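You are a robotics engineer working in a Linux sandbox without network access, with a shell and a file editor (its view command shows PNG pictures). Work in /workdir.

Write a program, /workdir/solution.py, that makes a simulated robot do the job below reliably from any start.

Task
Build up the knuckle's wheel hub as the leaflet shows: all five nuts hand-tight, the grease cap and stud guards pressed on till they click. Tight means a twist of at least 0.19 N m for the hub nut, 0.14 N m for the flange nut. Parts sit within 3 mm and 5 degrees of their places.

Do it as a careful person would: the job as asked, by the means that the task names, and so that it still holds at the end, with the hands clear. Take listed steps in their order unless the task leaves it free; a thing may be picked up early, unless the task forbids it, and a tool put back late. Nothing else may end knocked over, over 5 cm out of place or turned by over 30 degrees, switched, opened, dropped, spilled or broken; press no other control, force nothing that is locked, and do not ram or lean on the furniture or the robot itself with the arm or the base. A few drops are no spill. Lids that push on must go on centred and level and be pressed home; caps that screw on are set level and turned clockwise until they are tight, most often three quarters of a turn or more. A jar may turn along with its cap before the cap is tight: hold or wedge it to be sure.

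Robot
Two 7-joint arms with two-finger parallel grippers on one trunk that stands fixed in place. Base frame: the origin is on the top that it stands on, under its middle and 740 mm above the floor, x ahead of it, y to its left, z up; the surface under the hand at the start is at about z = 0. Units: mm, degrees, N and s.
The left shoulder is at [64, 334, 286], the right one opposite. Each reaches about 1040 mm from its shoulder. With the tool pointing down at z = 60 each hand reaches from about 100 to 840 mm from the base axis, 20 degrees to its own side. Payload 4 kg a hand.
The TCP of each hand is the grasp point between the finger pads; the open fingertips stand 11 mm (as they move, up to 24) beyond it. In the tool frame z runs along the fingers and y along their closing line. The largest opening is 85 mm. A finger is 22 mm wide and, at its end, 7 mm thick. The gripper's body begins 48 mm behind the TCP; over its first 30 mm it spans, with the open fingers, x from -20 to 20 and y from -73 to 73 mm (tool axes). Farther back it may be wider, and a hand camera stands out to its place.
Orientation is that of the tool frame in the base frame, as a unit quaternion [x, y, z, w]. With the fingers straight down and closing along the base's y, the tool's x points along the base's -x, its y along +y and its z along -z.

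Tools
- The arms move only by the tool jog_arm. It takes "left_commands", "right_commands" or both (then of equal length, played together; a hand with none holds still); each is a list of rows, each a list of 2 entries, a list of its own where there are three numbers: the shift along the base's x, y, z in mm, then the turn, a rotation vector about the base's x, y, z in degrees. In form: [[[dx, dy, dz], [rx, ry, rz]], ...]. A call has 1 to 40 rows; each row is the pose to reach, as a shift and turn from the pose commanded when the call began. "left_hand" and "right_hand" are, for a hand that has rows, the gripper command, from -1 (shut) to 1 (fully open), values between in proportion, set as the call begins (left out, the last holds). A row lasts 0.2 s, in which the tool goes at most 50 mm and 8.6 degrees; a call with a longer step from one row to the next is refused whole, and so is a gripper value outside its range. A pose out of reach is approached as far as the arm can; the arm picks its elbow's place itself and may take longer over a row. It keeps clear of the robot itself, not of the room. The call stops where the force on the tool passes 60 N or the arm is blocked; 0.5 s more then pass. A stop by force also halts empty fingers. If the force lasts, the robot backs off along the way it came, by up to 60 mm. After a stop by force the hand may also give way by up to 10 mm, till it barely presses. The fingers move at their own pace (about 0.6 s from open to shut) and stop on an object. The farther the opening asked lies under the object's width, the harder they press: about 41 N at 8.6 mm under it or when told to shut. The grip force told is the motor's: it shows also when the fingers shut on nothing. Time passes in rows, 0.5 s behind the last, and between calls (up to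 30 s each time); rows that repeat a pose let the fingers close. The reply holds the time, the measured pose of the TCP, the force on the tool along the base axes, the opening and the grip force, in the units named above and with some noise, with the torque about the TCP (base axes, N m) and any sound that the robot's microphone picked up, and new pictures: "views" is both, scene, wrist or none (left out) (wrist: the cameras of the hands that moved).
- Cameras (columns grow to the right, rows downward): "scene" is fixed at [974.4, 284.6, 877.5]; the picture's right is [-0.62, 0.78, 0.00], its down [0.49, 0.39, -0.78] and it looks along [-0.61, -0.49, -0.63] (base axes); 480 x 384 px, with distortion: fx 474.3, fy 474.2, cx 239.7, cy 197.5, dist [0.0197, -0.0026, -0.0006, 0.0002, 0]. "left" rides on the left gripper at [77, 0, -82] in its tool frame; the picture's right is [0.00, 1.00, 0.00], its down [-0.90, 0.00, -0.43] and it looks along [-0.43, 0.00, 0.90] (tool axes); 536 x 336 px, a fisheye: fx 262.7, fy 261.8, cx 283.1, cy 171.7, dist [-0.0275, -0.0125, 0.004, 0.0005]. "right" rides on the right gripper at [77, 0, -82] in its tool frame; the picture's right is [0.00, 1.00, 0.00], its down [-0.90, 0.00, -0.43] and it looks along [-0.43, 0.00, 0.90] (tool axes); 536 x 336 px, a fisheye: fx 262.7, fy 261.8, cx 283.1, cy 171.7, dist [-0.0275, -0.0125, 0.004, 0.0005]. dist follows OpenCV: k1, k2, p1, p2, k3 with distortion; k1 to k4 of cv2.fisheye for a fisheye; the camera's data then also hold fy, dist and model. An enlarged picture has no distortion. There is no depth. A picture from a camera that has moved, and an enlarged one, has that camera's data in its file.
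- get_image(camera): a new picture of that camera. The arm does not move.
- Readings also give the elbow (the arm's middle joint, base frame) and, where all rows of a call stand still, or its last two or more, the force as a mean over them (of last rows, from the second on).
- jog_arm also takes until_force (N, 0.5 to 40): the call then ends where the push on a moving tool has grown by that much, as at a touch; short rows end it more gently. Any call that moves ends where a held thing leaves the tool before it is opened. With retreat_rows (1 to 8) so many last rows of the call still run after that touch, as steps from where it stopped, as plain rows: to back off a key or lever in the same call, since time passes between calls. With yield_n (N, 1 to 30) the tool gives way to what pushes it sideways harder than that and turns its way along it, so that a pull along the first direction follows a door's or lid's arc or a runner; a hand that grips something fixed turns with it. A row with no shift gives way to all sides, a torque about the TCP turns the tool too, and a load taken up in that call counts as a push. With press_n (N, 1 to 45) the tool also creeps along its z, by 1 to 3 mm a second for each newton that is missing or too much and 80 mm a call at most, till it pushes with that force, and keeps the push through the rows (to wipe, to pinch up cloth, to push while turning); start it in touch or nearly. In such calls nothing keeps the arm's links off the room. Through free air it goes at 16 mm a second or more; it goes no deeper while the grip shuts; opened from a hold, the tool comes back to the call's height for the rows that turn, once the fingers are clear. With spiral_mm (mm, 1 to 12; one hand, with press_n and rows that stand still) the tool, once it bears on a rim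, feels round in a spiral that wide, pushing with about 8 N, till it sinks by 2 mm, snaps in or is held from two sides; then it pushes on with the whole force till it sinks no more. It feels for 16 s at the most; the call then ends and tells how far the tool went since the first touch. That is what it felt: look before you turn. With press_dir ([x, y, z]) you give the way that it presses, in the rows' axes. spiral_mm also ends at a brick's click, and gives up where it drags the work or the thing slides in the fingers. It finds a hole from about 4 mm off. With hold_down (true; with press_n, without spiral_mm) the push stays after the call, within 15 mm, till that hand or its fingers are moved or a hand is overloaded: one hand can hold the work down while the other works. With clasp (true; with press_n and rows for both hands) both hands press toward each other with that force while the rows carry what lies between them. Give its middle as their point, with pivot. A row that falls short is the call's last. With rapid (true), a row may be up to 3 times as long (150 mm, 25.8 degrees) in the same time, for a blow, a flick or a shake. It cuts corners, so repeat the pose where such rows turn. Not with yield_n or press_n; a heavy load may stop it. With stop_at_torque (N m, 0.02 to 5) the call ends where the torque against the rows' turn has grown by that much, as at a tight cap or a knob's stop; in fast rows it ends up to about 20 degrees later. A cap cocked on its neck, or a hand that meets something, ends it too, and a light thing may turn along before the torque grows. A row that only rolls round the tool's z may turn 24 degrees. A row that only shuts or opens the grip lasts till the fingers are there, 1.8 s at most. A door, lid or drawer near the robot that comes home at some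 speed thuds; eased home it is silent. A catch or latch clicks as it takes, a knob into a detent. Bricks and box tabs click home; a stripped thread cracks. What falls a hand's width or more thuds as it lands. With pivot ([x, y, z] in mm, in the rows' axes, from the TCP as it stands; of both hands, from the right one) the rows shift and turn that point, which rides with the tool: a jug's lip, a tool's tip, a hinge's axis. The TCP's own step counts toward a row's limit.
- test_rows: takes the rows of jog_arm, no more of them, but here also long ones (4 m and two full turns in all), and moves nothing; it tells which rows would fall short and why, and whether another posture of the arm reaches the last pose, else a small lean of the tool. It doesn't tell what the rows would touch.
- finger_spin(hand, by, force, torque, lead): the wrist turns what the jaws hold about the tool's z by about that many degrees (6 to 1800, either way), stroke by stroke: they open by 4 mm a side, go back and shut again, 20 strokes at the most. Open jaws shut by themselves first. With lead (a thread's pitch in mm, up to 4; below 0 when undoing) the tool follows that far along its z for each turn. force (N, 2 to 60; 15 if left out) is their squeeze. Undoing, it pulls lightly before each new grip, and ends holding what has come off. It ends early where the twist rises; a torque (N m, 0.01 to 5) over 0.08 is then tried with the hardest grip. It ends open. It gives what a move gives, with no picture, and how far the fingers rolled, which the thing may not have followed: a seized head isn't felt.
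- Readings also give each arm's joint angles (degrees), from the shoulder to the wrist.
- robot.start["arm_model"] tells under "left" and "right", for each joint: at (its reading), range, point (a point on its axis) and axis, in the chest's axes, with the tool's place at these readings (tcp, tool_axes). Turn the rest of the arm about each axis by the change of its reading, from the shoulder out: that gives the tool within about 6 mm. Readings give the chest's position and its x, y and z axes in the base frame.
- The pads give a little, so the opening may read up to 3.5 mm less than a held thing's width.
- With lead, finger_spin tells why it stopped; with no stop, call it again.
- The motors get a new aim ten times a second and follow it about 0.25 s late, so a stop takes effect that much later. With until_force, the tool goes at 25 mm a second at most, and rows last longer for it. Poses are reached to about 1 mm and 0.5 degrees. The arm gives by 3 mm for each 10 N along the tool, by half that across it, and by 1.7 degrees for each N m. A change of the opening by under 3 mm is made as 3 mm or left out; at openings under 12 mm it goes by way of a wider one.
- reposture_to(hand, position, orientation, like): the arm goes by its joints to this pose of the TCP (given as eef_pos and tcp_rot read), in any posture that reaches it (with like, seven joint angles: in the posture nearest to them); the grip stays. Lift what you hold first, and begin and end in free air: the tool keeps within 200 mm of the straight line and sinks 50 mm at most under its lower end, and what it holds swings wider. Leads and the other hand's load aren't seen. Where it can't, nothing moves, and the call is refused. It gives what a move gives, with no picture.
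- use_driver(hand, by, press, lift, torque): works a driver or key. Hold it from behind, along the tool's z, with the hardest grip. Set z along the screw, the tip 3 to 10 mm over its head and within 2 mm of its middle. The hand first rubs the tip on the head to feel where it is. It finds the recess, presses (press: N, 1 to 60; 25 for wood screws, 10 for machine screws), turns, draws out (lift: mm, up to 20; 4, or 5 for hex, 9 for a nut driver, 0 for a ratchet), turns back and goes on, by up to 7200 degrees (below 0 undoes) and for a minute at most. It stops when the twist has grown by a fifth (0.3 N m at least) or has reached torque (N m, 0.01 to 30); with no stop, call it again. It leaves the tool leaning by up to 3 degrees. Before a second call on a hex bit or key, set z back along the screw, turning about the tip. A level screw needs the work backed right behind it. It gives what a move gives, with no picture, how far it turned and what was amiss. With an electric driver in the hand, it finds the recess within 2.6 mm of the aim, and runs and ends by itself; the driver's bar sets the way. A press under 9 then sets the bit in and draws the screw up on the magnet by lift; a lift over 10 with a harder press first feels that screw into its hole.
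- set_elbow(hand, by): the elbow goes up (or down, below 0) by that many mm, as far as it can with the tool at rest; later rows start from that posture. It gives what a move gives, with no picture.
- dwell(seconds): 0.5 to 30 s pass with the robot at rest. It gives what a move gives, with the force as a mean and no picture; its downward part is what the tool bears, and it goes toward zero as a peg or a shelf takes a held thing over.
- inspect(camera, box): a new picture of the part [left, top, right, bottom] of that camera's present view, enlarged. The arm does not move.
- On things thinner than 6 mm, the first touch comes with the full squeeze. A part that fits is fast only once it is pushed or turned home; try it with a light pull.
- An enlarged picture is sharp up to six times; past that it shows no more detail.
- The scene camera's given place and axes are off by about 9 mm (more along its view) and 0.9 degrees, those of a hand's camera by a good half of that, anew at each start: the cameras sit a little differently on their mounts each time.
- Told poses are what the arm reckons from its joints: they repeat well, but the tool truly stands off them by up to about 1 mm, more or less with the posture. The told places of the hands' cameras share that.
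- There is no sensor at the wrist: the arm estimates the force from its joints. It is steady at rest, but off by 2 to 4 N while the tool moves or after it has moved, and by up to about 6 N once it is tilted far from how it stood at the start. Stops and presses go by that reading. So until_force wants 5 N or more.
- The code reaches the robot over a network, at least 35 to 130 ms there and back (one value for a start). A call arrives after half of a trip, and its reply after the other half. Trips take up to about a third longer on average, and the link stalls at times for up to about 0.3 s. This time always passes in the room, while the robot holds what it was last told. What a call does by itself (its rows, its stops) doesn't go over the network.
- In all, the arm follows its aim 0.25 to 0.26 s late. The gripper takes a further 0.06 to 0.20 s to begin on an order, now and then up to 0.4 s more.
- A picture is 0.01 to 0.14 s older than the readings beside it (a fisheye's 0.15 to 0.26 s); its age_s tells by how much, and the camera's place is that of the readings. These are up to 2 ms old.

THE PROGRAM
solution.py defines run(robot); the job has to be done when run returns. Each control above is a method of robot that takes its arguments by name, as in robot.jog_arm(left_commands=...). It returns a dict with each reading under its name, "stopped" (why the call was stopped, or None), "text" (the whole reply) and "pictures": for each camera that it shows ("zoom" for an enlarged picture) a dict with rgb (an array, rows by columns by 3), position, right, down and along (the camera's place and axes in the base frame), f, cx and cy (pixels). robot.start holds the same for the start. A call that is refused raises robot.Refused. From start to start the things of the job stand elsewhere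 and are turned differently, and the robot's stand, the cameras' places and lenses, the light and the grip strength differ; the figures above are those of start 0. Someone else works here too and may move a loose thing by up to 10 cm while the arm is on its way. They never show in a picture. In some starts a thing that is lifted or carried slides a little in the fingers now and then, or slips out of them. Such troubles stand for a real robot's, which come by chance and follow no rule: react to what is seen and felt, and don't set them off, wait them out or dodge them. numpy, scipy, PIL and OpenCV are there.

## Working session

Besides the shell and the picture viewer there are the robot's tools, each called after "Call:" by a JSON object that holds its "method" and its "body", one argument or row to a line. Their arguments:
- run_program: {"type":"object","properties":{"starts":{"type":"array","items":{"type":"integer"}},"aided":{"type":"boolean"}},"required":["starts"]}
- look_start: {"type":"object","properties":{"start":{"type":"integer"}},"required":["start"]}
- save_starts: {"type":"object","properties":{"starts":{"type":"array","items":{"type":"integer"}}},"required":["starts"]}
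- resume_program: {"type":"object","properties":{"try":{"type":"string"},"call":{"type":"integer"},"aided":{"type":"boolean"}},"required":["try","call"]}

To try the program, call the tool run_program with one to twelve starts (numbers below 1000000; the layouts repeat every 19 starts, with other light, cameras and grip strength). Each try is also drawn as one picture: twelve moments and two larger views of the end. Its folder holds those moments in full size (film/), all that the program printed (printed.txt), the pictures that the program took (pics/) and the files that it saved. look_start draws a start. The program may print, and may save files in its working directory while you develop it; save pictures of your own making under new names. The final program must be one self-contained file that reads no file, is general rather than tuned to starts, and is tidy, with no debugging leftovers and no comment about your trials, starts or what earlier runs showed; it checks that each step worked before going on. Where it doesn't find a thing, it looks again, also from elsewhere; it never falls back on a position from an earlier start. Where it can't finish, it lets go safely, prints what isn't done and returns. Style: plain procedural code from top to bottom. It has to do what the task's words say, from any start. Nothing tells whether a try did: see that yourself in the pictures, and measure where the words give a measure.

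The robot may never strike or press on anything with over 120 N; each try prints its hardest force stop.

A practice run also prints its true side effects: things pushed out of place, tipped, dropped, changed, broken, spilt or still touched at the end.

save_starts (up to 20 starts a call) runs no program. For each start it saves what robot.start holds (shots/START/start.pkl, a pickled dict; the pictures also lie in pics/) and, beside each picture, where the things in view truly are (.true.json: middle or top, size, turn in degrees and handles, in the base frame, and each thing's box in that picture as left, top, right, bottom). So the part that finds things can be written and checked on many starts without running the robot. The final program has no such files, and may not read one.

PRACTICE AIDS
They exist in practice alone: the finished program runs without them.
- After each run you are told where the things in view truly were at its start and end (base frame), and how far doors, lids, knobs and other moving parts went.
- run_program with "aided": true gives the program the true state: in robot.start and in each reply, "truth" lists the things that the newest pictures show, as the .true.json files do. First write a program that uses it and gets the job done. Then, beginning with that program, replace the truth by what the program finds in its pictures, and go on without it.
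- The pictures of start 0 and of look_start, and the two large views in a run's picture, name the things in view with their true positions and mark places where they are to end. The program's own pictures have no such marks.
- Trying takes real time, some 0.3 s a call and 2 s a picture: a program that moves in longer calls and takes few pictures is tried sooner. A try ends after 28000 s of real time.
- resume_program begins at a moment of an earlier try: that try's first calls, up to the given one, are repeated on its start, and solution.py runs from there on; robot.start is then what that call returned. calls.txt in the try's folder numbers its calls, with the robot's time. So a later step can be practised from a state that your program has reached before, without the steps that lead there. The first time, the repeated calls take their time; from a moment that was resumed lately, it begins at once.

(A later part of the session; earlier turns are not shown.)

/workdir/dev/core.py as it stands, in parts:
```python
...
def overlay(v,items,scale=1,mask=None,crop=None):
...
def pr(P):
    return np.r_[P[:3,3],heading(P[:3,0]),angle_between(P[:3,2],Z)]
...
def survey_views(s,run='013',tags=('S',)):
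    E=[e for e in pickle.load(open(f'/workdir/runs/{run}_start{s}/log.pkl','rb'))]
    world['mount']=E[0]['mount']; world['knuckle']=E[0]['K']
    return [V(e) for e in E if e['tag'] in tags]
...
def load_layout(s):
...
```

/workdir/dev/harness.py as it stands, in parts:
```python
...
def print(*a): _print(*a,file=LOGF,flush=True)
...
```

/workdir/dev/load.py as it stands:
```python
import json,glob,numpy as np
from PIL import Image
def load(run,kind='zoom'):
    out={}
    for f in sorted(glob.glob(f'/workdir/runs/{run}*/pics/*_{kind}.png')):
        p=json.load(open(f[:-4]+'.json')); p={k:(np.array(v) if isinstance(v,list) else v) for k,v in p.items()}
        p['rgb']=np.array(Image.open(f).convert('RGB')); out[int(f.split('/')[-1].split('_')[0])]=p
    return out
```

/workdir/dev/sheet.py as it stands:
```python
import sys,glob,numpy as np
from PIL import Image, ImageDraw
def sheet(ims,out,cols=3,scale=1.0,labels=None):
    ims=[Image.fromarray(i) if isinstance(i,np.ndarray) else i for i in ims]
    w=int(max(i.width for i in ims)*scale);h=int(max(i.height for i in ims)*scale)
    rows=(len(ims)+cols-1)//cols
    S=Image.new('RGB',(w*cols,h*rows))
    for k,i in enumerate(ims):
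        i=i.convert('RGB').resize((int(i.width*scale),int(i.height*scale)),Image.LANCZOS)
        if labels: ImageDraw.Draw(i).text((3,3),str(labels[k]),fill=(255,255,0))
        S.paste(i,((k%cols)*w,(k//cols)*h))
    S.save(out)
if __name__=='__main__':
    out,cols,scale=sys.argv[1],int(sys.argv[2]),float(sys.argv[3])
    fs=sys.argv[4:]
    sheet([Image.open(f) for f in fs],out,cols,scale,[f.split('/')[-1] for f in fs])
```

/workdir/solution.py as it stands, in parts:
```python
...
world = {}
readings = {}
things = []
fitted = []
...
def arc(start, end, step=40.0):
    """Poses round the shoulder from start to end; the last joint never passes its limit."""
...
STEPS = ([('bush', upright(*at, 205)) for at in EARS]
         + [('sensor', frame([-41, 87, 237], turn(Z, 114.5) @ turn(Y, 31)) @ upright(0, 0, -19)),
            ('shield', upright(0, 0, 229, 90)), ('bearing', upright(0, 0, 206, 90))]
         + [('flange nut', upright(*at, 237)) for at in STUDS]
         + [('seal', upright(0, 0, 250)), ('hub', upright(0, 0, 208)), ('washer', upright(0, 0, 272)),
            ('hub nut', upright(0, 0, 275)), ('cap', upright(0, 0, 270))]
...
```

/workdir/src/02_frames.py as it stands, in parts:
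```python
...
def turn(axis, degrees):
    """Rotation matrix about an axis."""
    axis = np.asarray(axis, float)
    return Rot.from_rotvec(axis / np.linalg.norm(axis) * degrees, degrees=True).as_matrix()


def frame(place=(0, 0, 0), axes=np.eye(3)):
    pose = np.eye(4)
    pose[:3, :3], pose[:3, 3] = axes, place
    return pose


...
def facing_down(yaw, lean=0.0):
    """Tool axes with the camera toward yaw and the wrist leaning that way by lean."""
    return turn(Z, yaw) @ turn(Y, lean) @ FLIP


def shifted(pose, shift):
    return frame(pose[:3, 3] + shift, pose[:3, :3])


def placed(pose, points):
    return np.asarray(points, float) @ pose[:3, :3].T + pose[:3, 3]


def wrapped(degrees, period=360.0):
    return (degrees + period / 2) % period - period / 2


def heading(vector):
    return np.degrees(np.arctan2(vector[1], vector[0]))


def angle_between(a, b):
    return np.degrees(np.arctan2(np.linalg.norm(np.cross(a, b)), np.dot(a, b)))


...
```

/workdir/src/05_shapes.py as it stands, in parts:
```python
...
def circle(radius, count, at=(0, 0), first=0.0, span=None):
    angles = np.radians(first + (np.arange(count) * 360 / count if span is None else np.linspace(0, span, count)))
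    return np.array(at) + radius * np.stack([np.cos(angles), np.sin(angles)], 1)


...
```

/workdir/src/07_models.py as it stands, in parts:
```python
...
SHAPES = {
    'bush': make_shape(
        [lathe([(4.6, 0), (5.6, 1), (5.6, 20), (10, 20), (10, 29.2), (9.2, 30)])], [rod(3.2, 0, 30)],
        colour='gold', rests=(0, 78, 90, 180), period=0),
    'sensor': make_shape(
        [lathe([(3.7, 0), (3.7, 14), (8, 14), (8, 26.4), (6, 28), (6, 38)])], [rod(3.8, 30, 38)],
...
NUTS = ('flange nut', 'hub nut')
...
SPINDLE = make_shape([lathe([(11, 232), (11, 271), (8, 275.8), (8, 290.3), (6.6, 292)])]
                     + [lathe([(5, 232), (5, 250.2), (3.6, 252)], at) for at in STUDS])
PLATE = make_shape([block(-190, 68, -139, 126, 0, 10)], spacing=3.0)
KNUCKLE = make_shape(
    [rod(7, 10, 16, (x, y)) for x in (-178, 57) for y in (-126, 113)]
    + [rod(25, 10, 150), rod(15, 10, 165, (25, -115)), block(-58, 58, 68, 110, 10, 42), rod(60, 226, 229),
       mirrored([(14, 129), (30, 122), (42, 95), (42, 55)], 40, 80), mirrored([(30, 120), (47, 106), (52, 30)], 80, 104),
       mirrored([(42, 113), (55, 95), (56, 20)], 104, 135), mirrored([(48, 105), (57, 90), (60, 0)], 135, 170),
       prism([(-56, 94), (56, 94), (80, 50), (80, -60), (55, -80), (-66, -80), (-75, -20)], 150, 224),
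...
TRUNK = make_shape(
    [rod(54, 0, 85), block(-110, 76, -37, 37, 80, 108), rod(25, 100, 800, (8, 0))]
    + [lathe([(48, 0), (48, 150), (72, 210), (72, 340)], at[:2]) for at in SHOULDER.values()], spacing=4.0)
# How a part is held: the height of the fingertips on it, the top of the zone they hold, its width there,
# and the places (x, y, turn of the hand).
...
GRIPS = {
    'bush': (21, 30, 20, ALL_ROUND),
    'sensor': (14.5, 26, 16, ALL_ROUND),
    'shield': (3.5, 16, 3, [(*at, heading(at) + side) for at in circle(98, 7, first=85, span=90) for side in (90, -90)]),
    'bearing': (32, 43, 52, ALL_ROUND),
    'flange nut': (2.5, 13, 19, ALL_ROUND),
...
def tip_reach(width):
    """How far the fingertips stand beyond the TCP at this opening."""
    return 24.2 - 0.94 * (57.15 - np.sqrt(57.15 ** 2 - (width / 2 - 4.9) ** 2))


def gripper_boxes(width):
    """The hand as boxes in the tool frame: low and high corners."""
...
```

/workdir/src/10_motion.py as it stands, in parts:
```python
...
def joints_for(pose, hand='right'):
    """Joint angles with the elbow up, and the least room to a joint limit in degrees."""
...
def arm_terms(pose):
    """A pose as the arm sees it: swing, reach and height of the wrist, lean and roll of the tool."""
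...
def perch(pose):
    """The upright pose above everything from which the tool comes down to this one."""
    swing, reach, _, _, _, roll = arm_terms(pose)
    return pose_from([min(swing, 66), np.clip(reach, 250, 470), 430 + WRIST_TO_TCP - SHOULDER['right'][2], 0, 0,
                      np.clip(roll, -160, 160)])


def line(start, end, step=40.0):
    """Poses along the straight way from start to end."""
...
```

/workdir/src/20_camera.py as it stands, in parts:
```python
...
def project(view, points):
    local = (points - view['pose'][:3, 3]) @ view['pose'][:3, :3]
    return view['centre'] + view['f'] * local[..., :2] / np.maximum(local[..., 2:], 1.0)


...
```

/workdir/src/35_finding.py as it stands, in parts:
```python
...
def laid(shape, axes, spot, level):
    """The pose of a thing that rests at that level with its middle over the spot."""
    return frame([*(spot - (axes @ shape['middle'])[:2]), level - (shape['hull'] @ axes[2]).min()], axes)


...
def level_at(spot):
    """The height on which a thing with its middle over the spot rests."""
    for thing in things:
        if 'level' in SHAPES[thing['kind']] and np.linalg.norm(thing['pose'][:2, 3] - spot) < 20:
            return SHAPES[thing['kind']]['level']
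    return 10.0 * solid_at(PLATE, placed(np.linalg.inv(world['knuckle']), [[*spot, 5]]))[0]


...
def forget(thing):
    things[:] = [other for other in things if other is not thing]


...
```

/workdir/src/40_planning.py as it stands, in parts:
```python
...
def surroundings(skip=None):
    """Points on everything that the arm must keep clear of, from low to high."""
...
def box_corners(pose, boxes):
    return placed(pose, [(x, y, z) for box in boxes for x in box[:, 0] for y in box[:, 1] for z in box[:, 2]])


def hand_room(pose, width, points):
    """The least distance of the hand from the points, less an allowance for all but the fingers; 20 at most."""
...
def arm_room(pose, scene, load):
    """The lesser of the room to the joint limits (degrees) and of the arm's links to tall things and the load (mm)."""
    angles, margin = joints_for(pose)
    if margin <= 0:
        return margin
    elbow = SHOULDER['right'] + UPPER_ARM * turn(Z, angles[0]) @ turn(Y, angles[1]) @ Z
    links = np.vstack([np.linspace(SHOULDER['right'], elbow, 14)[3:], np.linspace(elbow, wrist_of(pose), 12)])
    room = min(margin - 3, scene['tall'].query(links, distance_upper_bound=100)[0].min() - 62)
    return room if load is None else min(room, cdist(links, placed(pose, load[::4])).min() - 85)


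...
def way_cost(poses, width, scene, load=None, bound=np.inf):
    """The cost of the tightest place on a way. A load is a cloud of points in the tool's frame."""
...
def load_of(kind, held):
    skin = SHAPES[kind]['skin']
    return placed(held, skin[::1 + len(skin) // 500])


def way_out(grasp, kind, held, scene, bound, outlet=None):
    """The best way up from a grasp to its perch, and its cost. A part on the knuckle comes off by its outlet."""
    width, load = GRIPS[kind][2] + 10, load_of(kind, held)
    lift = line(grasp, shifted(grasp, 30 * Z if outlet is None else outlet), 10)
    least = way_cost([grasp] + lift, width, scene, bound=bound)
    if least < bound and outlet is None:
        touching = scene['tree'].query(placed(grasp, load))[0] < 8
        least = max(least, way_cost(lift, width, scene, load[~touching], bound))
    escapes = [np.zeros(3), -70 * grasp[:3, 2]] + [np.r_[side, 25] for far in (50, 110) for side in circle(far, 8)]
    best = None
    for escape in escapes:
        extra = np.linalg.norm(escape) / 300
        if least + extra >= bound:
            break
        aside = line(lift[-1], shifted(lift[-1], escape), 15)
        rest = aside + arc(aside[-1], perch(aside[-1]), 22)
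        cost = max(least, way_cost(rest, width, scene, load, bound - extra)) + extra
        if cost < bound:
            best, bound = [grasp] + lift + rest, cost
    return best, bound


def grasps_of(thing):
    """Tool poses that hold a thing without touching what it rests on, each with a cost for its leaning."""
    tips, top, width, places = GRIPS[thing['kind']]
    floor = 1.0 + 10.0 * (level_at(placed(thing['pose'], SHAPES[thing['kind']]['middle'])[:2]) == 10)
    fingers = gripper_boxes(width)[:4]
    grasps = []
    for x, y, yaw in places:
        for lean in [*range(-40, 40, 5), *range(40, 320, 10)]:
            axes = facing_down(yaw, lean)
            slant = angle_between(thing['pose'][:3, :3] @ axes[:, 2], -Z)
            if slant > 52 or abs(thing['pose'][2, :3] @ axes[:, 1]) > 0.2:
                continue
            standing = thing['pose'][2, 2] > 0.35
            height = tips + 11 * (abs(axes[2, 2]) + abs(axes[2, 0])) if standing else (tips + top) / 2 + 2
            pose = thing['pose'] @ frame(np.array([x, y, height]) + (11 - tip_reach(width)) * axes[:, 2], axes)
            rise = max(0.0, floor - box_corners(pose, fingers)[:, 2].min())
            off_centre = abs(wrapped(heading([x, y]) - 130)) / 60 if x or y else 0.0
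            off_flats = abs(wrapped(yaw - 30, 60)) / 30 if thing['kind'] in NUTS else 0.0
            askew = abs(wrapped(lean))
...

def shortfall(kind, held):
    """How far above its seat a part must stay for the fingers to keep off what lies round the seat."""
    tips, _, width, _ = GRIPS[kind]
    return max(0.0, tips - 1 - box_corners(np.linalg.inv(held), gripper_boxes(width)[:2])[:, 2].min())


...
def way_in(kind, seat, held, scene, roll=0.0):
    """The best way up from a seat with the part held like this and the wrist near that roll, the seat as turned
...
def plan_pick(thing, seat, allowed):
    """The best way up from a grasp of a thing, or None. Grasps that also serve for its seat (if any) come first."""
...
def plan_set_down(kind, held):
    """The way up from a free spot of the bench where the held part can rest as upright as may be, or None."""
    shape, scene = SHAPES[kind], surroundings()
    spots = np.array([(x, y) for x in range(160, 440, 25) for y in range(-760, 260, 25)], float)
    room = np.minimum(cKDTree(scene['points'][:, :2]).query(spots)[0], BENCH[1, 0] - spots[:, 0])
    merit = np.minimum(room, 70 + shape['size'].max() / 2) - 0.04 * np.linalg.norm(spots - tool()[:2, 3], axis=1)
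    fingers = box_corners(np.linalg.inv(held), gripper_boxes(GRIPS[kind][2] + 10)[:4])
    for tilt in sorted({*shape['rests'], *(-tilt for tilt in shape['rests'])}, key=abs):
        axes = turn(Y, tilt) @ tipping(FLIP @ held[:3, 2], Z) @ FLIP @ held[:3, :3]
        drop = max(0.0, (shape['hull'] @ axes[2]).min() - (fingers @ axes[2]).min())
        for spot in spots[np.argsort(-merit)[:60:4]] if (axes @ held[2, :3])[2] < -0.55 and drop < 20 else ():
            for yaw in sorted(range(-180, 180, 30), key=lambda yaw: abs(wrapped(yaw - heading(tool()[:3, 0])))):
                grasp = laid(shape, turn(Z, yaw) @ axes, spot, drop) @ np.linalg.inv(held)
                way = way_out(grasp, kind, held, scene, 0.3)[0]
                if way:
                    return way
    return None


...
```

```bash
cd /workdir; export OMP_NUM_THREADS=1 OPENBLAS_NUM_THREADS=1; sed -i 's/cdist(links, placed(pose, load\[::4\])).min() - 85/cdist(links, placed(pose, load[::4])).min(initial=200) - 85/' src/40_planning.py; cat dev/core.py; (timeout 560 python3 /tmp/p.py 0 1 2 3 4 5 6 7 8 9 > /tmp/p0.txt 2>&1 &); timeout 560 python3 /tmp/p.py 10 11 12 13 14 15 16 17 18 > /tmp/p1.txt 2>&1; cat /tmp/p0.txt /tmp/p1.txt
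```

```text
import glob,sys,pickle,time,json
sys.path.insert(0,'/workdir/dev')
exec(''.join(open(f).read() for f in sorted(glob.glob('/workdir/src/*.py'))))
from sheet import sheet
np.set_printoptions(precision=2,suppress=True,linewidth=170)
NOM=frame([77,0,-82],Rot.from_matrix(np.array([[0,1,0],[-.9033,0,-.429],[-.429,0,.9033]]).T).as_matrix())
def mount_from(x): return NOM@frame(x[:3],Rot.from_rotvec(x[3:6],degrees=True).as_matrix())
def mount_to(M):
    D=np.linalg.inv(NOM)@M; return np.r_[D[:3,3],Rot.from_matrix(D[:3,:3]).as_rotvec(degrees=True)]
world["mount"]=mount_from([0.87,5.43,-3.4,-0.53,0.72,-0.43])
def V(e):
    s=e['state'];h=e['hand']
    return make_view(e['pic'],frame(s[h+'_eef_pos'],Rot.from_quat(s[h+'_tcp_rot']).as_matrix()),s[h+'_opening'])
def L(run): return [e for e in pickle.load(open(glob.glob(f'/workdir/runs/{run}*/log.pkl')[0],'rb')) if e['box'] is not None]
def overlay(v,items,scale=1,mask=None,crop=None):
    im=cv2.resize((255*(v['rgb']/255.)**.8).astype(np.uint8),None,fx=scale,fy=scale,interpolation=cv2.INTER_CUBIC)
    if mask is not None:
        m=cv2.resize(mask.astype(np.uint8),None,fx=scale,fy=scale,interpolation=cv2.INTER_NEAREST)
        im[cv2.morphologyEx(m,cv2.MORPH_GRADIENT,np.ones((2,2)))>0]=(0,160,255)
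    U=[]
    for sh,P in items:
        sh=SHAPES[sh] if isinstance(sh,str) else sh
        p,t,_=visible_edges(v,sh,P,np.zeros_like(v['fingers']) if mask is None else mask)
        for u in project(v,placed(P,p)):
            q=np.round((u+.5)*scale-.5).astype(int); U.append(q); im[q[1]:q[1]+1+(scale>1),q[0]:q[0]+1+(scale>1)]=(255,0,0) if sh.get('colour') not in('red','bronze') else (0,255,0)
    if crop and U:
        U=np.array(U); c=(U.min(0)+U.max(0))//2; r=int((U.max(0)-U.min(0)).max()*.56)
        im=cv2.resize(cv2.getRectSubPix(im,(2*r,2*r),(float(c[0]),float(c[1]))),(crop,crop),interpolation=cv2.INTER_AREA)
    return im
def pr(P):
    return np.r_[P[:3,3],heading(P[:3,0]),angle_between(P[:3,2],Z)]
from load import load
def V6(p):
    R=Rot.from_matrix(np.array([p[k] for k in('right','down','along')]).T).as_matrix()
    return make_view(p,frame(p['position'],R)@np.linalg.inv(NOM),85)
TR={'shield':[upright(255,-596.5,0,-2)],'bearing':[upright(405,-465,0,-82)],'seal':[upright(410,-659)],'hub':[upright(409,-74,0,98)],'washer':[upright(215,85,12)],
 'bush':[upright(485,-288),upright(80,-175)],'sensor':[upright(195,176)],'flange nut':[upright(158,-145,0,40),upright(244,10,0,-170),upright(294,-160,0,-123),upright(450,162,0,-13)],
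 'hub nut':[upright(314,173,0,-91)],'cap':[upright(420,-288)],'guard':[upright(281,-61),upright(373,92)]}
def part_views():
    out={}
    vs=[V6(p) for p in load('006').values() if p['rgb'].shape[0]==536]+[V(e) for e in L('007') if e['pic']['rgb'].shape[0]==536]
    for v in vs:
        for k,Ps in TR.items():
            for P in Ps:
                u=project(v,placed(P,SHAPES[k]['hull']))
                if u.min()>-40 and u.max()<576 and np.ptp(u,axis=0).max()>150: out.setdefault(k,[]).append((v,P))
    return out
NAMES={'splash shield':'shield','bearing unit':'bearing','grease seal':'seal','wheel hub':'hub','hub washer':'washer','guide bush':'bush','speed sensor':'sensor','flange nut':'flange nut','hub nut':'hub nut','grease cap':'cap','stud guard':'guard'}
def true_parts(s):
    out=[]
    for t in json.load(open(f'/workdir/shots/{s%19}/pics/000_scene.true.json'))['things']:
        k=NAMES[t['name']]; R=turn(Z,t['yaw'])
        out.append((k,frame(np.array(t['centre'])-R@SHAPES[k]['middle'],R),t['tilt']))
    return out
def survey_views(s,run='013',tags=('S',)):
    E=[e for e in pickle.load(open(f'/workdir/runs/{run}_start{s}/log.pkl','rb'))]
    world['mount']=E[0]['mount']; world['knuckle']=E[0]['K']
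    return [V(e) for e in E if e['tag'] in tags]
def report(s,verbose=False):
    T=true_parts(s); used=set(); msg=[]; errs=[]
    for k,P,tilt in T:
        c=placed(P,SHAPES[k]['middle']); m=[(np.linalg.norm(placed(t['pose'],SHAPES[k]['middle'])-c),i) for i,t in enumerate(things) if t['kind']==k]
        if not m or min(m)[0]>12: msg.append(f'MISS {k} {c.round()}'); continue
        d,i=min(m); used.add(i); tl=angle_between(things[i]['pose'][:3,2],Z); errs.append(things[i]['score'])
        if abs(tl-tilt)>8 or (d>3 and k!='shield'): msg.append(f'OFF {k} {c.round()} d{d:.1f} tilt {tl:.0f}/{tilt} s{things[i]["score"]:.2f}')
    rest=[t for i,t in enumerate(things) if i not in used]
    msg.append('fix '+' '.join(f"{t['kind']}:{t['score']:.2f}" for t in rest if t['kind'] in FIXTURES))
    g=[t for t in rest if t['kind']=='guard']
    msg.append('guards '+' '.join(f"{t['pose'][:2,3].round()}/{angle_between(t['pose'][:3,2],Z):.0f}" for t in g))
    for t in rest:
        if t['kind'] not in FIXTURES+('guard',): msg.append(f"EXTRA {t['kind']} {t['pose'][:3,3].round()} tilt {angle_between(t['pose'][:3,2],Z):.0f} s{t['score']:.2f}")
    print(s,'minscore %.2f'%min(errs),' | '.join(msg))
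SEATS=[('bush',upright(90,64,205)),('bush',upright(90,-64,205)),
 ('sensor',frame([-41,87,237],turn(Z,114.5)@turn(Y,31))@upright(0,0,-19)),('shield',upright(0,0,229,90)),('bearing',upright(0,0,206,90))]+[('flange nut',upright(x,y,237)) for x,y in STUDS]+[('seal',upright(0,0,250)),('hub',upright(0,0,208)),('washer',upright(0,0,272)),('hub nut',upright(0,0,275)),('cap',upright(0,0,270))]+[('guard',upright(x,y,262)) for x,y in WHEEL_STUDS]
TILTED={0:('bush',None),2:('sensor',None),9:('hub',None),11:('hub',None),12:('hub',None)}
def load_layout(s):
    things.clear(); fitted.clear()
    if s in (0,1,2,6,8,9,11,12):
        try: things[:]=pickle.load(open(f'/tmp/things{s}.pkl','rb')); survey_views(s,tags=())
        except FileNotFoundError:
            learn_wood(survey_views(s,tags=('K0',))[0])
            for v in survey_views(s): take_stock(v)
            pickle.dump(things,open(f'/tmp/things{s}.pkl','wb'))
        return
    dy=50 if s==17 else 0; world['knuckle']=upright(315,-300+dy)
    for k,P,t in true_parts(s):
        if k=='shield': P=shield_true(s)
        things.append(dict(kind=k,pose=P))
    for k,P in (('rack',upright(325,-35+dy)),('washer rest',upright(215,85+dy)),('hub holder',upright(215,-65+dy))): things.append(dict(kind=k,pose=P))
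def shield_true(s):
    return [P for k,P,t in true_parts(s) if k=='shield'][0]
def RV(run,n):
    e=[v for v in pickle.load(open(f'/workdir/runs/{run}/views.pkl','rb')) if v['n']==n][0]
    world['mount']=e['mount']
    v=make_view(dict(rgb=cv2.imread(f'/workdir/runs/{run}/v{n:04d}.png')[...,::-1].copy(),f=e['f'],cx=e['centre'][0],cy=e['centre'][1]),e['tool'],e['opening']); v['fits']=e['fits']; return v
0 30s **bush [215. -82.] NONE** | **sensor [ 231. -255.] NONE** | shield[ 181 -687] a0 n42 z338 x246 0+0s | **flange nut [65. 48.] NONE** | seal[ 413 -386] a30 n25 z333 x491 2+1s | guard[ 406 -229] a40 n38 z430 x527 2+2s
1 20s **sensor relay** | flange nut[ 293 -161] a35 n19 z306 x354 1+1s
2 23s sensor[221  69] a50 n19 z292 x267 0+0s | **hub [232. -55.] NONE** | **cap [  82. -102.] NONE** | guard[ 404 -184] a35 n36 z354 x444 2+2s
3 19s hub[155 -88] a5 n22 z386 x316 0+1s
4 24s bush[ 415 -398] a30 n21 z292 x444 1+1s | bush[ 432 -247] a30 n15 z292 x463 2+1s
5 18s flange nut[ 416 -314] a30 n19 z306 x478 1+1s | hub[ 130 -139] a20 n21 z387 x319 0+1s
6 25s flange nut[ 434 -231] a30 n28 z306 x463 2+1s | **flange nut [ 178. -164.] NONE**
7 24s hub[ 108 -138] a20 n23 z387 x319 0+0s
10 21s **flange nut [ 70. -87.] NONE** | hub[ 163 -148] a15 n24 z387 x318 0+1s
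11 19s **sensor relay** | **hub [ 298. -113.] NONE** | guard[ 422 -258] a30 n20 z335 x483 2+0s
12 25s **sensor [ 205. -283.] NONE** | flange nut[ 431 -367] a30 n24 z306 x472 2+2s | hub[229   5] a25 n29 z388 x311 0+1s | guard[ 395 -186] a40 n39 z430 x517 2+1s
13 18s sensor[ 392 -195] a35 n30 z295 x463 2+1s | seal[ 417 -355] a30 n23 z333 x486 2+1s | hub[165 -96] a5 n24 z386 x316 1+1s
14 17s hub[ 205 -129] a10 n26 z387 x317 0+1s
15 21s flange nut[ 401 -356] a40 n24 z305 x473 3+2s | hub[138 -89] a10 n21 z387 x317 0+1s
16 21s flange nut[ 159 -165] a40 n18 z305 x283 1+1s | hub[339 187] a0 n27 z405 x339 0+0s
17 25s **bush [101. -40.] NONE** | flange nut[ 404 -202] a40 n32 z430 x522 2+2s
18 20s shield[ 230 -581] a0 n42 z338 x293 0+0s | flange nut[ 379 -161] a30 n22 z306 x395 3+1s | hub[  81 -125] a25 n28 z388 x315 0+0s | **guard [ 265. -166.] NONE**
```

View /workdir/start0/pics/000_scene.png

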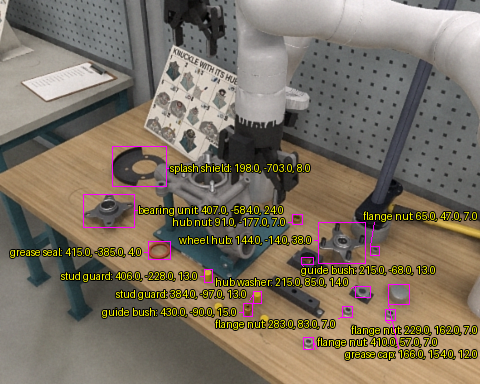

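```bash
cd /workdir; export OMP_NUM_THREADS=1 OPENBLAS_NUM_THREADS=1; tail -2 /tmp/p0.txt; cat > /tmp/why.py <<'EOF'
exec(open('/workdir/dev/core.py').read())
from collections import Counter
def upto(s,kind,xy):
    load_layout(s)
    t=min([t for t in things if t['kind']==kind],key=lambda t:np.linalg.norm(t['pose'][:2,3]-xy))
    first=True
    for k,seat in STEPS:
        seat=world['knuckle']@seat
        c=[o for o in things if o['kind']==k and o is not t]
        if k==kind and not c: return t,seat
        if c: forget(c[0])
        fitted.append(dict(kind=k,pose=seat))
def bodies(skip):
    b=[(n,sh,world['knuckle']) for n,sh in (('knuckle',KNUCKLE),('spindle',SPINDLE),('plate',PLATE))]+[('trunk',TRUNK,np.eye(4))]
    b+=[(t['kind']+str(t['pose'][:2,3].round().astype(int)),SHAPES[t['kind']],t['pose']) for t in things if t is not skip]
    b+=[('F'+t['kind'],SHAPES[t['kind']],t['pose']) for t in fitted]
    out=[]
    for n,sh,P in b:
        p=placed(P,sh['skin']); out.append((n,p[np.argsort(p[:,2])]))
    return out
def why(s,kind,xy):
    t,seat=upto(s,kind,np.array(xy)); print('==',s,kind,pr(t['pose']))
    scene=surroundings(t); B=bodies(t); own=placed(t['pose'],SHAPES[kind]['skin']); own=own[np.argsort(own[:,2])]
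    C=Counter(); rows=[]; w=GRIPS[kind][2]+10
    for cost,g in grasps_of(t):
        held=np.linalg.inv(g)@t['pose']
        if joints_for(g)[1]<4: C['joints']+=1; continue
        if hand_room(g,w,own)<0.3: C['own']+=1; continue
        a=arm_room(g,scene,None); r=hand_room(g,w,scene['points'])
        if a<1: C['arm']+=1; continue
        if r<1:
            bad=tuple(n for n,p in B if hand_room(g,w,p)<1); C[bad if len(bad)<3 else 'many']+=1; continue
        way,c=way_out(g,kind,held,scene,30)
        if way is None: C['wayout']+=1; rows.append((r,a,g)); continue
        C['ok']+=1
    print(C.most_common(12))
    for r,a,g in sorted(rows,key=lambda x:-x[0])[:3]: print('  wayout fails: room',round(r,1),round(a,1),'yaw',round(heading(g[:3,0])),'axis',g[:3,2])
if __name__=='__main__':
  for a in [(0,'sensor',(231,-255)),(0,'flange nut',(65,48)),(2,'hub',(232,-55)),(2,'cap',(82,-102)),(6,'flange nut',(178,-164)),(10,'flange nut',(70,-87)),(11,'hub',(298,-113)),(12,'sensor',(205,-283)),(17,'bush',(101,-40)),(18,'guard',(265,-166))]: why(*a)
EOF
python3 /tmp/why.py
```

```text
7 24s hub[ 108 -138] a20 n23 z387 x319 0+0s
8 28s sensor[ 183 -274] a50 n38 z295 x267 1+1s | guard[ 421 -211] a30 n28 z355 x469 3+2s | **guard [ 55. -99.] NONE**
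== 0 sensor [ 231.41 -255.16    9.94    0.      0.01]
[('joints', 373), (('knuckle',), 32), (('knuckle', 'spindle'), 26), ('arm', 17), ('many', 5), (('knuckle', 'Fbush'), 2), (('knuckle', 'trunk'), 1)]
== 0 flange nut [64.56 47.55  0.11 10.22  0.01]
[('arm', 178), ('joints', 142), (('trunk', 'hub[143 -13]'), 59), (('hub[143 -13]',), 31), (('trunk',), 27), ('own', 17), (('hub[143 -13]', 'cap[166 154]'), 2)]
== 2 hub [231.78 -55.24   1.99  -5.12   0.09]
[('joints', 17), ('wayout', 16), (('knuckle', 'Fsensor'), 15), ('arm', 6), (('knuckle',), 5), (('trunk',), 5), ('own', 5), (('Fsensor',), 4), ('many', 2), (('trunk', 'Fsensor'), 1)]
  wayout fails: room 15.3 36.0 yaw 85 axis [-0.06 -0.64 -0.77]
  wayout fails: room 15.3 2.6 yaw -95 axis [-0.06 -0.64 -0.77]
  wayout fails: room 15.1 41.7 yaw 85 axis [-0.05 -0.57 -0.82]
== 2 cap [  81.95 -102.01   -0.26   -0.21    0.02]
[('joints', 327), (('trunk',), 58), ('arm', 55), ('own', 15), ('wayout', 1)]
  wayout fails: room 8.1 3.2 yaw 0 axis [-0.42  0.   -0.91]
== 6 flange nut [ 178.41 -163.65   -0.1    -2.64    0.04]
[('joints', 368), (('plate', 'hub[215 -65]'), 34), ('many', 17), ('arm', 15), ('own', 15), (('plate',), 5), (('hub[215 -65]',), 2)]
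== 10 flange nut [  70.   -87.     0.5 -137.     0. ]
[('joints', 306), ('arm', 59), (('trunk', 'hub[ 163 -148]'), 45), (('trunk',), 25), ('own', 15), (('hub[ 163 -148]',), 3), ('many', 2), (('hub[ 163 -148]', 'hub holder[215 -65]'), 1)]
== 11 hub [ 297.61 -113.23   13.93 -131.43   52.26]
[('joints', 16), ('own', 12)]
== 12 sensor [ 205.43 -282.84   10.     -0.      0.01]
[('joints', 403), ('arm', 17), (('knuckle',), 17), (('knuckle', 'spindle'), 15), ('many', 2), (('knuckle', 'flange nut[ 275 -175]'), 2)]
== 17 bush [101. -40.   0.  60.   0.]
[('joints', 189), ('arm', 109), (('trunk',), 60), (('hub[145  49]',), 50), (('trunk', 'hub[145  49]'), 45), (('hub[145  49]', 'hub holder[215 -15]'), 2), ('many', 1)]
== 18 guard [ 265.  -166.     0.5  111.     0. ]
[('joints', 271), (('knuckle', 'plate'), 87), ('arm', 35), ('many', 32), ('own', 16), (('plate',), 13), (('plate', 'hub holder[215 -65]'), 1), (('plate', 'rack[325 -35]'), 1)]
```

```bash
cd /workdir; export OMP_NUM_THREADS=1 OPENBLAS_NUM_THREADS=1; cp -r src /tmp/src_a; python3 - <<'EOF'
import re
p='src/07_models.py'; s=open(p).read()
a=s.index("# How a part is held"); b=s.index("BENCH =")
s=s[:a]+'''
# How a part is held: the height of the fingertips on it from above, the height at which it is held from the side,
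# its width, and the places (x, y, turn of the hand).
ALL_ROUND = [(0, 0, yaw) for yaw in range(0, 360, 15)]
GRIPS = {
    'bush': (21, 27, 20, ALL_ROUND),
    'sensor': (14.5, 22, 16, ALL_ROUND),
    'shield': (3.5, 11, 3, [(*at, heading(at) + side) for at in circle(98, 7, first=85, span=90) for side in (90, -90)]),
    'bearing': (32, 39, 52, ALL_ROUND),
    'flange nut': (2.5, 9, 19, ALL_ROUND),
    'seal': (1.0, 5, 57, ALL_ROUND),
    'hub': (53.5, 22, 46, [(0, 0, yaw) for yaw in range(0, 360, 90)]),
    'washer': (-1, 0, 32, ALL_ROUND),
    'hub nut': (2, 9, 26, ALL_ROUND),
    'cap': (3, 14, 43, ALL_ROUND),
    'guard': (3, 15, 17, ALL_ROUND),
}
'''+s[b:]
open(p,'w').write(s)
p='src/40_planning.py'; s=open(p).read()
a=s.index("def way_out("); b=s.index("def shortfall(")
s=s[:a]+'''def way_out(grasp, kind, held, scene, bound, outlet=None):
    """The best way up from a grasp to its perch, and its cost. Its first three steps lift the part, which comes off
    the knuckle by its outlet; then it may draw back or aside."""
    width, load = GRIPS[kind][2] + 10, load_of(kind, held)
    back = [-far * grasp[:3, 2] for far in (70, 130)]
    starts = [(30 * Z if outlet is None else outlet,
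               [np.zeros(3), *back] + [np.r_[side, 25] for far in (50, 110) for side in circle(far, 8)])]
    if outlet is None and level_at((grasp @ held)[:2, 3]) != SHAPES['hub holder']['level']:
        starts += [(up * Z, back) for up in (12, 3)]
    free = load[scene['tree'].query(placed(grasp, load))[0] > 8] if outlet is None else None
    least = way_cost([grasp], width, scene, bound=bound)
    best = None
    for up, escapes in starts if least < bound else ():
        lift = [shifted(grasp, up * k / 3) for k in (1, 2, 3)]
        lifting = max(least, way_cost(lift, width, scene, free, bound))
        for escape in escapes:
            extra = np.linalg.norm(escape) / 300 + max(0, 25 - np.linalg.norm(up)) / 30
            if lifting + extra >= bound:
                continue
            aside = line(lift[-1], shifted(lift[-1], escape), 15)
            rest = aside[-1:] + arc(aside[-1], perch(aside[-1]), 22)
            cost = max(lifting, way_cost(aside[:-1], width, scene, free, bound - extra))
            cost = max(cost, way_cost(rest, width, scene, load, (bound - extra) * np.isfinite(cost))) + extra
            if cost < bound:
                best, bound = [grasp] + lift + aside[:-1] + rest, cost
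    return best, bound


def grasps_of(thing):
    """Tool poses that hold a thing without touching what it rests on, each with a cost for being awkward."""
    tips, waist, width, places = GRIPS[thing['kind']]
    floor = 1.0 + 10.0 * (level_at(placed(thing['pose'], SHAPES[thing['kind']]['middle'])[:2]) == 10)
    fingers = gripper_boxes(width)[:4]
    grasps = []
    for (x, y, yaw), lean in product(places, range(-180, 180, 5)):
        axes = facing_down(yaw, lean)
        slant = angle_between(thing['pose'][:3, :3] @ axes[:, 2], -Z)
        if slant > 68 or abs(thing['pose'][2, :3] @ axes[:, 1]) > 0.2:
            continue
        from_above = thing['pose'][2, 2] > 0.35 and abs(lean) < 70
        height = tips + 11 * (abs(axes[2, 2]) + abs(axes[2, 0])) if from_above else waist
        pose = thing['pose'] @ frame(np.array([x, y, height]) + (11 - tip_reach(width)) * axes[:, 2], axes)
        rise = max(0.0, floor - box_corners(pose, fingers)[:, 2].min())
        off_centre = abs(wrapped(heading([x, y]) - 130)) / 60 if x or y else 0.0
        off_flats = abs(wrapped(yaw - 30, 60)) / 30 if thing['kind'] in NUTS else 0.0
        cost = slant / 60 + max(0, slant - 50) / 10 + abs(lean) / 25 + 0.3 * (lean != 0) + off_centre + off_flats
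        if rise < 12:
            grasps.append((cost, shifted(pose, rise * Z)))
        if rise < 12 and from_above and waist > tips:
            aside = np.cross(pose[:3, 1], thing['pose'][:3, 2])
            grasps += [(cost + 1.5, shifted(pose, rise * Z + shift))
                       for shift in (5 * aside, -5 * aside, 0.7 * (waist - tips) * thing['pose'][:3, 2])]
    return grasps


'''+s[b:]
s=s.replace('''                grasp = laid(shape, turn(Z, yaw) @ axes, spot, drop) @ np.linalg.inv(held)
                way = way_out(grasp, kind, held, scene, 0.3)[0]
''','''                rest = laid(shape, turn(Z, yaw) @ axes, spot, drop)
                next_grasp = frame([*spot, 40], facing_down(heading(-rest[:3, 2]), -45 * (0 < abs(tilt) < 180)))
                way = way_cost([next_grasp], 50, scene) < 0.1 and way_out(rest @ np.linalg.inv(held), kind, held, scene, 0.3)[0]
''')
open(p,'w').write(s)
EOF
cat > /tmp/q.py <<'EOF'
exec(open('/tmp/why.py').read().replace("__name__=='__main__'","False"))
CASES=[(0,'sensor',(231,-255)),(0,'flange nut',(65,48)),(1,'sensor',(195,176)),(2,'hub',(232,-55)),(2,'cap',(82,-102)),(6,'flange nut',(178,-164)),(8,'guard',(55,-99)),(9,'sensor',(0,0)),(9,'hub',(0,0)),(10,'flange nut',(70,-87)),(11,'sensor',(0,0)),(11,'hub',(298,-113)),(12,'sensor',(205,-283)),(17,'bush',(101,-40)),(18,'guard',(265,-166))]
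for i in map(int,sys.argv[1:]):
    s,kind,xy=CASES[i]; t,seat=upto(s,kind,np.array(xy)); t0=time.time()
    for rep in range(3):
        way=plan_pick(t,seat,lambda g:True)
        if way is None: print(i,s,kind,'NONE %.0fs'%(time.time()-t0)); why(s,kind,xy) if rep==0 else 0; break
        held=np.linalg.inv(way[0])@t['pose']; forget(t)
        w2,st,c2=way_in(kind,seat,held,surroundings(),arm_terms(way[0])[5])
        print(i,s,kind,pr(t['pose']).round(),'slant %.0f head %.0f askew %.0f'%(angle_between(way[0][:3,2],-Z),heading(-way[0][:3,2]),angle_between(held[:3,2],-Z)),'held',held[:3,3].round(),'lift',(way[3]-way[0])[2,3].round(),'room %.1f'%hand_room(way[0],GRIPS[kind][2]+10,surroundings()['points']),'seat %.1f'%c2,'%.0fs'%(time.time()-t0),flush=True)
        if w2 is not None: break
        readings.update(right_eef_pos=way[3][:3,3],right_tcp_rot=Rot.from_matrix(way[3][:3,:3]).as_quat())
        w=plan_set_down(kind,held)
        if w is None: print('   no set down'); break
        t=dict(kind=kind,pose=w[0]@held); things.append(t)
EOF
(python3 /tmp/q.py 0 1 2 3 4 5 6 > /tmp/q0.txt 2>&1 &) ; python3 /tmp/q.py 7 8 9 10 11 12 13 14; sleep 10; cat /tmp/q0.txt
```

```text
7 9 sensor [ 173. -222.   10.   -0.    0.] slant 25 head 75 askew 25 held [12.  0. 40.] lift 30.0 room 5.0 seat 0.3 1s
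8 9 hub [ 213. -113.   14.  -78.   54.] slant 38 head 102 askew 90 held [22.  0. 10.] lift 30.0 room 1.7 seat 6.0 0s
8 9 hub [ 332. -576.   15.   30.   57.] slant 47 head 30 askew 10 held [-12.   0.  76.] lift 30.0 room 20.0 seat 0.2 0s
9 10 flange nut NONE 2s
== 10 flange nut [  70.   -87.     0.5 -137.     0. ]
[('joints', 1694), ('arm', 273), ('own', 247), (('trunk', 'hub[ 163 -148]'), 198), (('trunk',), 140), ('many', 14), (('hub[ 163 -148]',), 13), (('hub[ 163 -148]', 'hub holder[215 -65]'), 13)]
10 11 sensor [ 276.   -3.    7. -116.   87.] slant 28 head 64 askew 115 held [24.  0. 11.] lift 30.0 room 2.8 seat 6.0 0s
10 11 sensor [426. 181.   8. -47.  90.] slant 35 head -60 askew 55 held [13. -0. 33.] lift 30.0 room 11.8 seat 6.0 1s
10 11 sensor [426. 206.   8. -13.  90.] slant 50 head -60 askew 40 held [ 8.  0. 35.] lift 30.0 room 11.9 seat 0.5 2s
11 11 hub [ 298. -113.   14. -131.   52.] slant 44 head 47 askew 95 held [-22.   0.   9.] lift 3.0 room 5.5 seat 6.0 1s
11 11 hub [ 282. -601.   15.   30.   57.] slant 47 head 30 askew 10 held [-12.   0.  76.] lift 30.0 room 20.0 seat 0.2 1s
12 12 sensor NONE 2s
== 12 sensor [ 205.43 -282.84   10.     -0.      0.01]
[('joints', 2119), (('knuckle',), 135), ('arm', 118), ('own', 114), (('knuckle', 'spindle'), 63), (('knuckle', 'plate'), 17), ('many', 14), (('knuckle', 'flange nut[ 275 -175]'), 6), (('knuckle', 'Fbush'), 5), (('knuckle', 'trunk'), 1)]
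13 17 bush [101. -40.   0.  60.   0.] slant 30 head -30 askew 30 held [14. -0. 47.] lift 30.0 room 1.7 seat 0.6 5s
14 18 guard [ 265. -166.    0.  111.    0.] slant 25 head 111 askew 25 held [11.  0. 37.] lift 30.0 room 4.8 seat 0.3 3s
0 0 sensor NONE 2s
== 0 sensor [ 231.41 -255.16    9.94    0.      0.01]
[('joints', 1992), (('knuckle',), 182), ('own', 112), (('knuckle', 'spindle'), 111), ('arm', 111), ('many', 34), (('knuckle', 'plate'), 19), (('knuckle', 'Fbush'), 15), (('knuckle', 'trunk'), 12), (('knuckle', 'hub holder[215 -64]'), 3), (('knuckle', 'rack[325 -36]'), 1)]
1 0 flange nut [65. 48.  0. 10.  0.] slant 30 head 70 askew 30 held [ 4. -0. 31.] lift 30.0 room 1.3 seat 0.3 4s
2 1 sensor [ 196.  175.   38. -180.  180.] slant 50 head 0 askew 130 held [16.  0. -1.] lift 30.0 room 19.3 seat 6.0 0s
2 1 sensor [ 141. -735.   15.   49.   90.] slant 50 head 0 askew 40 held [13.  0. 31.] lift 30.0 room 19.3 seat 0.2 1s
3 2 hub [232. -55.   2.  -5.   0.] slant 35 head 85 askew 35 held [39.  0. 67.] lift 3.0 room 15.1 seat 0.6 1s
4 2 cap [  82. -102.   -0.   -0.    0.] slant 25 head -0 askew 25 held [-11.  -0.  34.] lift 30.0 room 7.2 seat 0.2 3s
5 6 flange nut [ 178. -164.   -0.   -3.    0.] slant 15 head 87 askew 15 held [ 5.  0. 33.] lift 30.0 room 2.2 seat 0.2 1s
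6 8 guard NONE 3s
== 8 guard [ 55.22 -99.41  -0.06   0.03   0.04]
[('joints', 1755), (('trunk',), 309), ('arm', 263), ('own', 243), (('trunk', 'hub holder[214 -14]'), 17), ('wayout', 5)]
  wayout fails: room 3.9 8.2 yaw 30 axis [ 0.78  0.45 -0.42]
  wayout fails: room 3.5 4.9 yaw 30 axis [ 0.75  0.43 -0.5 ]
  wayout fails: room 3.2 7.0 yaw 30 axis [ 0.78  0.45 -0.42]
```

```bash
cd /workdir; export OMP_NUM_THREADS=1 OPENBLAS_NUM_THREADS=1; cat > /tmp/v.py <<'EOF'
exec(open('/workdir/dev/core.py').read())
ims=[]
for s,xy in ((0,(231,-255)),(12,(205,-283)),(8,(55,-99))):
    vs=survey_views(s)
    sc=[]
    for v in vs:
        u=project(v,np.array([[*xy,25.]]))[0]
        sc.append(np.abs(u-np.array(v['rgb'].shape[1::-1])/2).max())
    for i in np.argsort(sc)[:2]:
        v=vs[i]; im=overlay(v,[(KNUCKLE,world['knuckle']),(TRUNK,np.eye(4))])
        u=project(v,np.array([[*xy,25.]]))[0]; cv2.circle(im,tuple(int(a) for a in u),25,(0,255,0),1); ims.append(cv2.resize(im,(536,512)))
cv2.imwrite('/tmp/s.png',np.vstack([np.hstack(ims[0::2]),np.hstack(ims[1::2])])[...,::-1])
EOF
python3 /tmp/v.py
```

```text
(no output)
```

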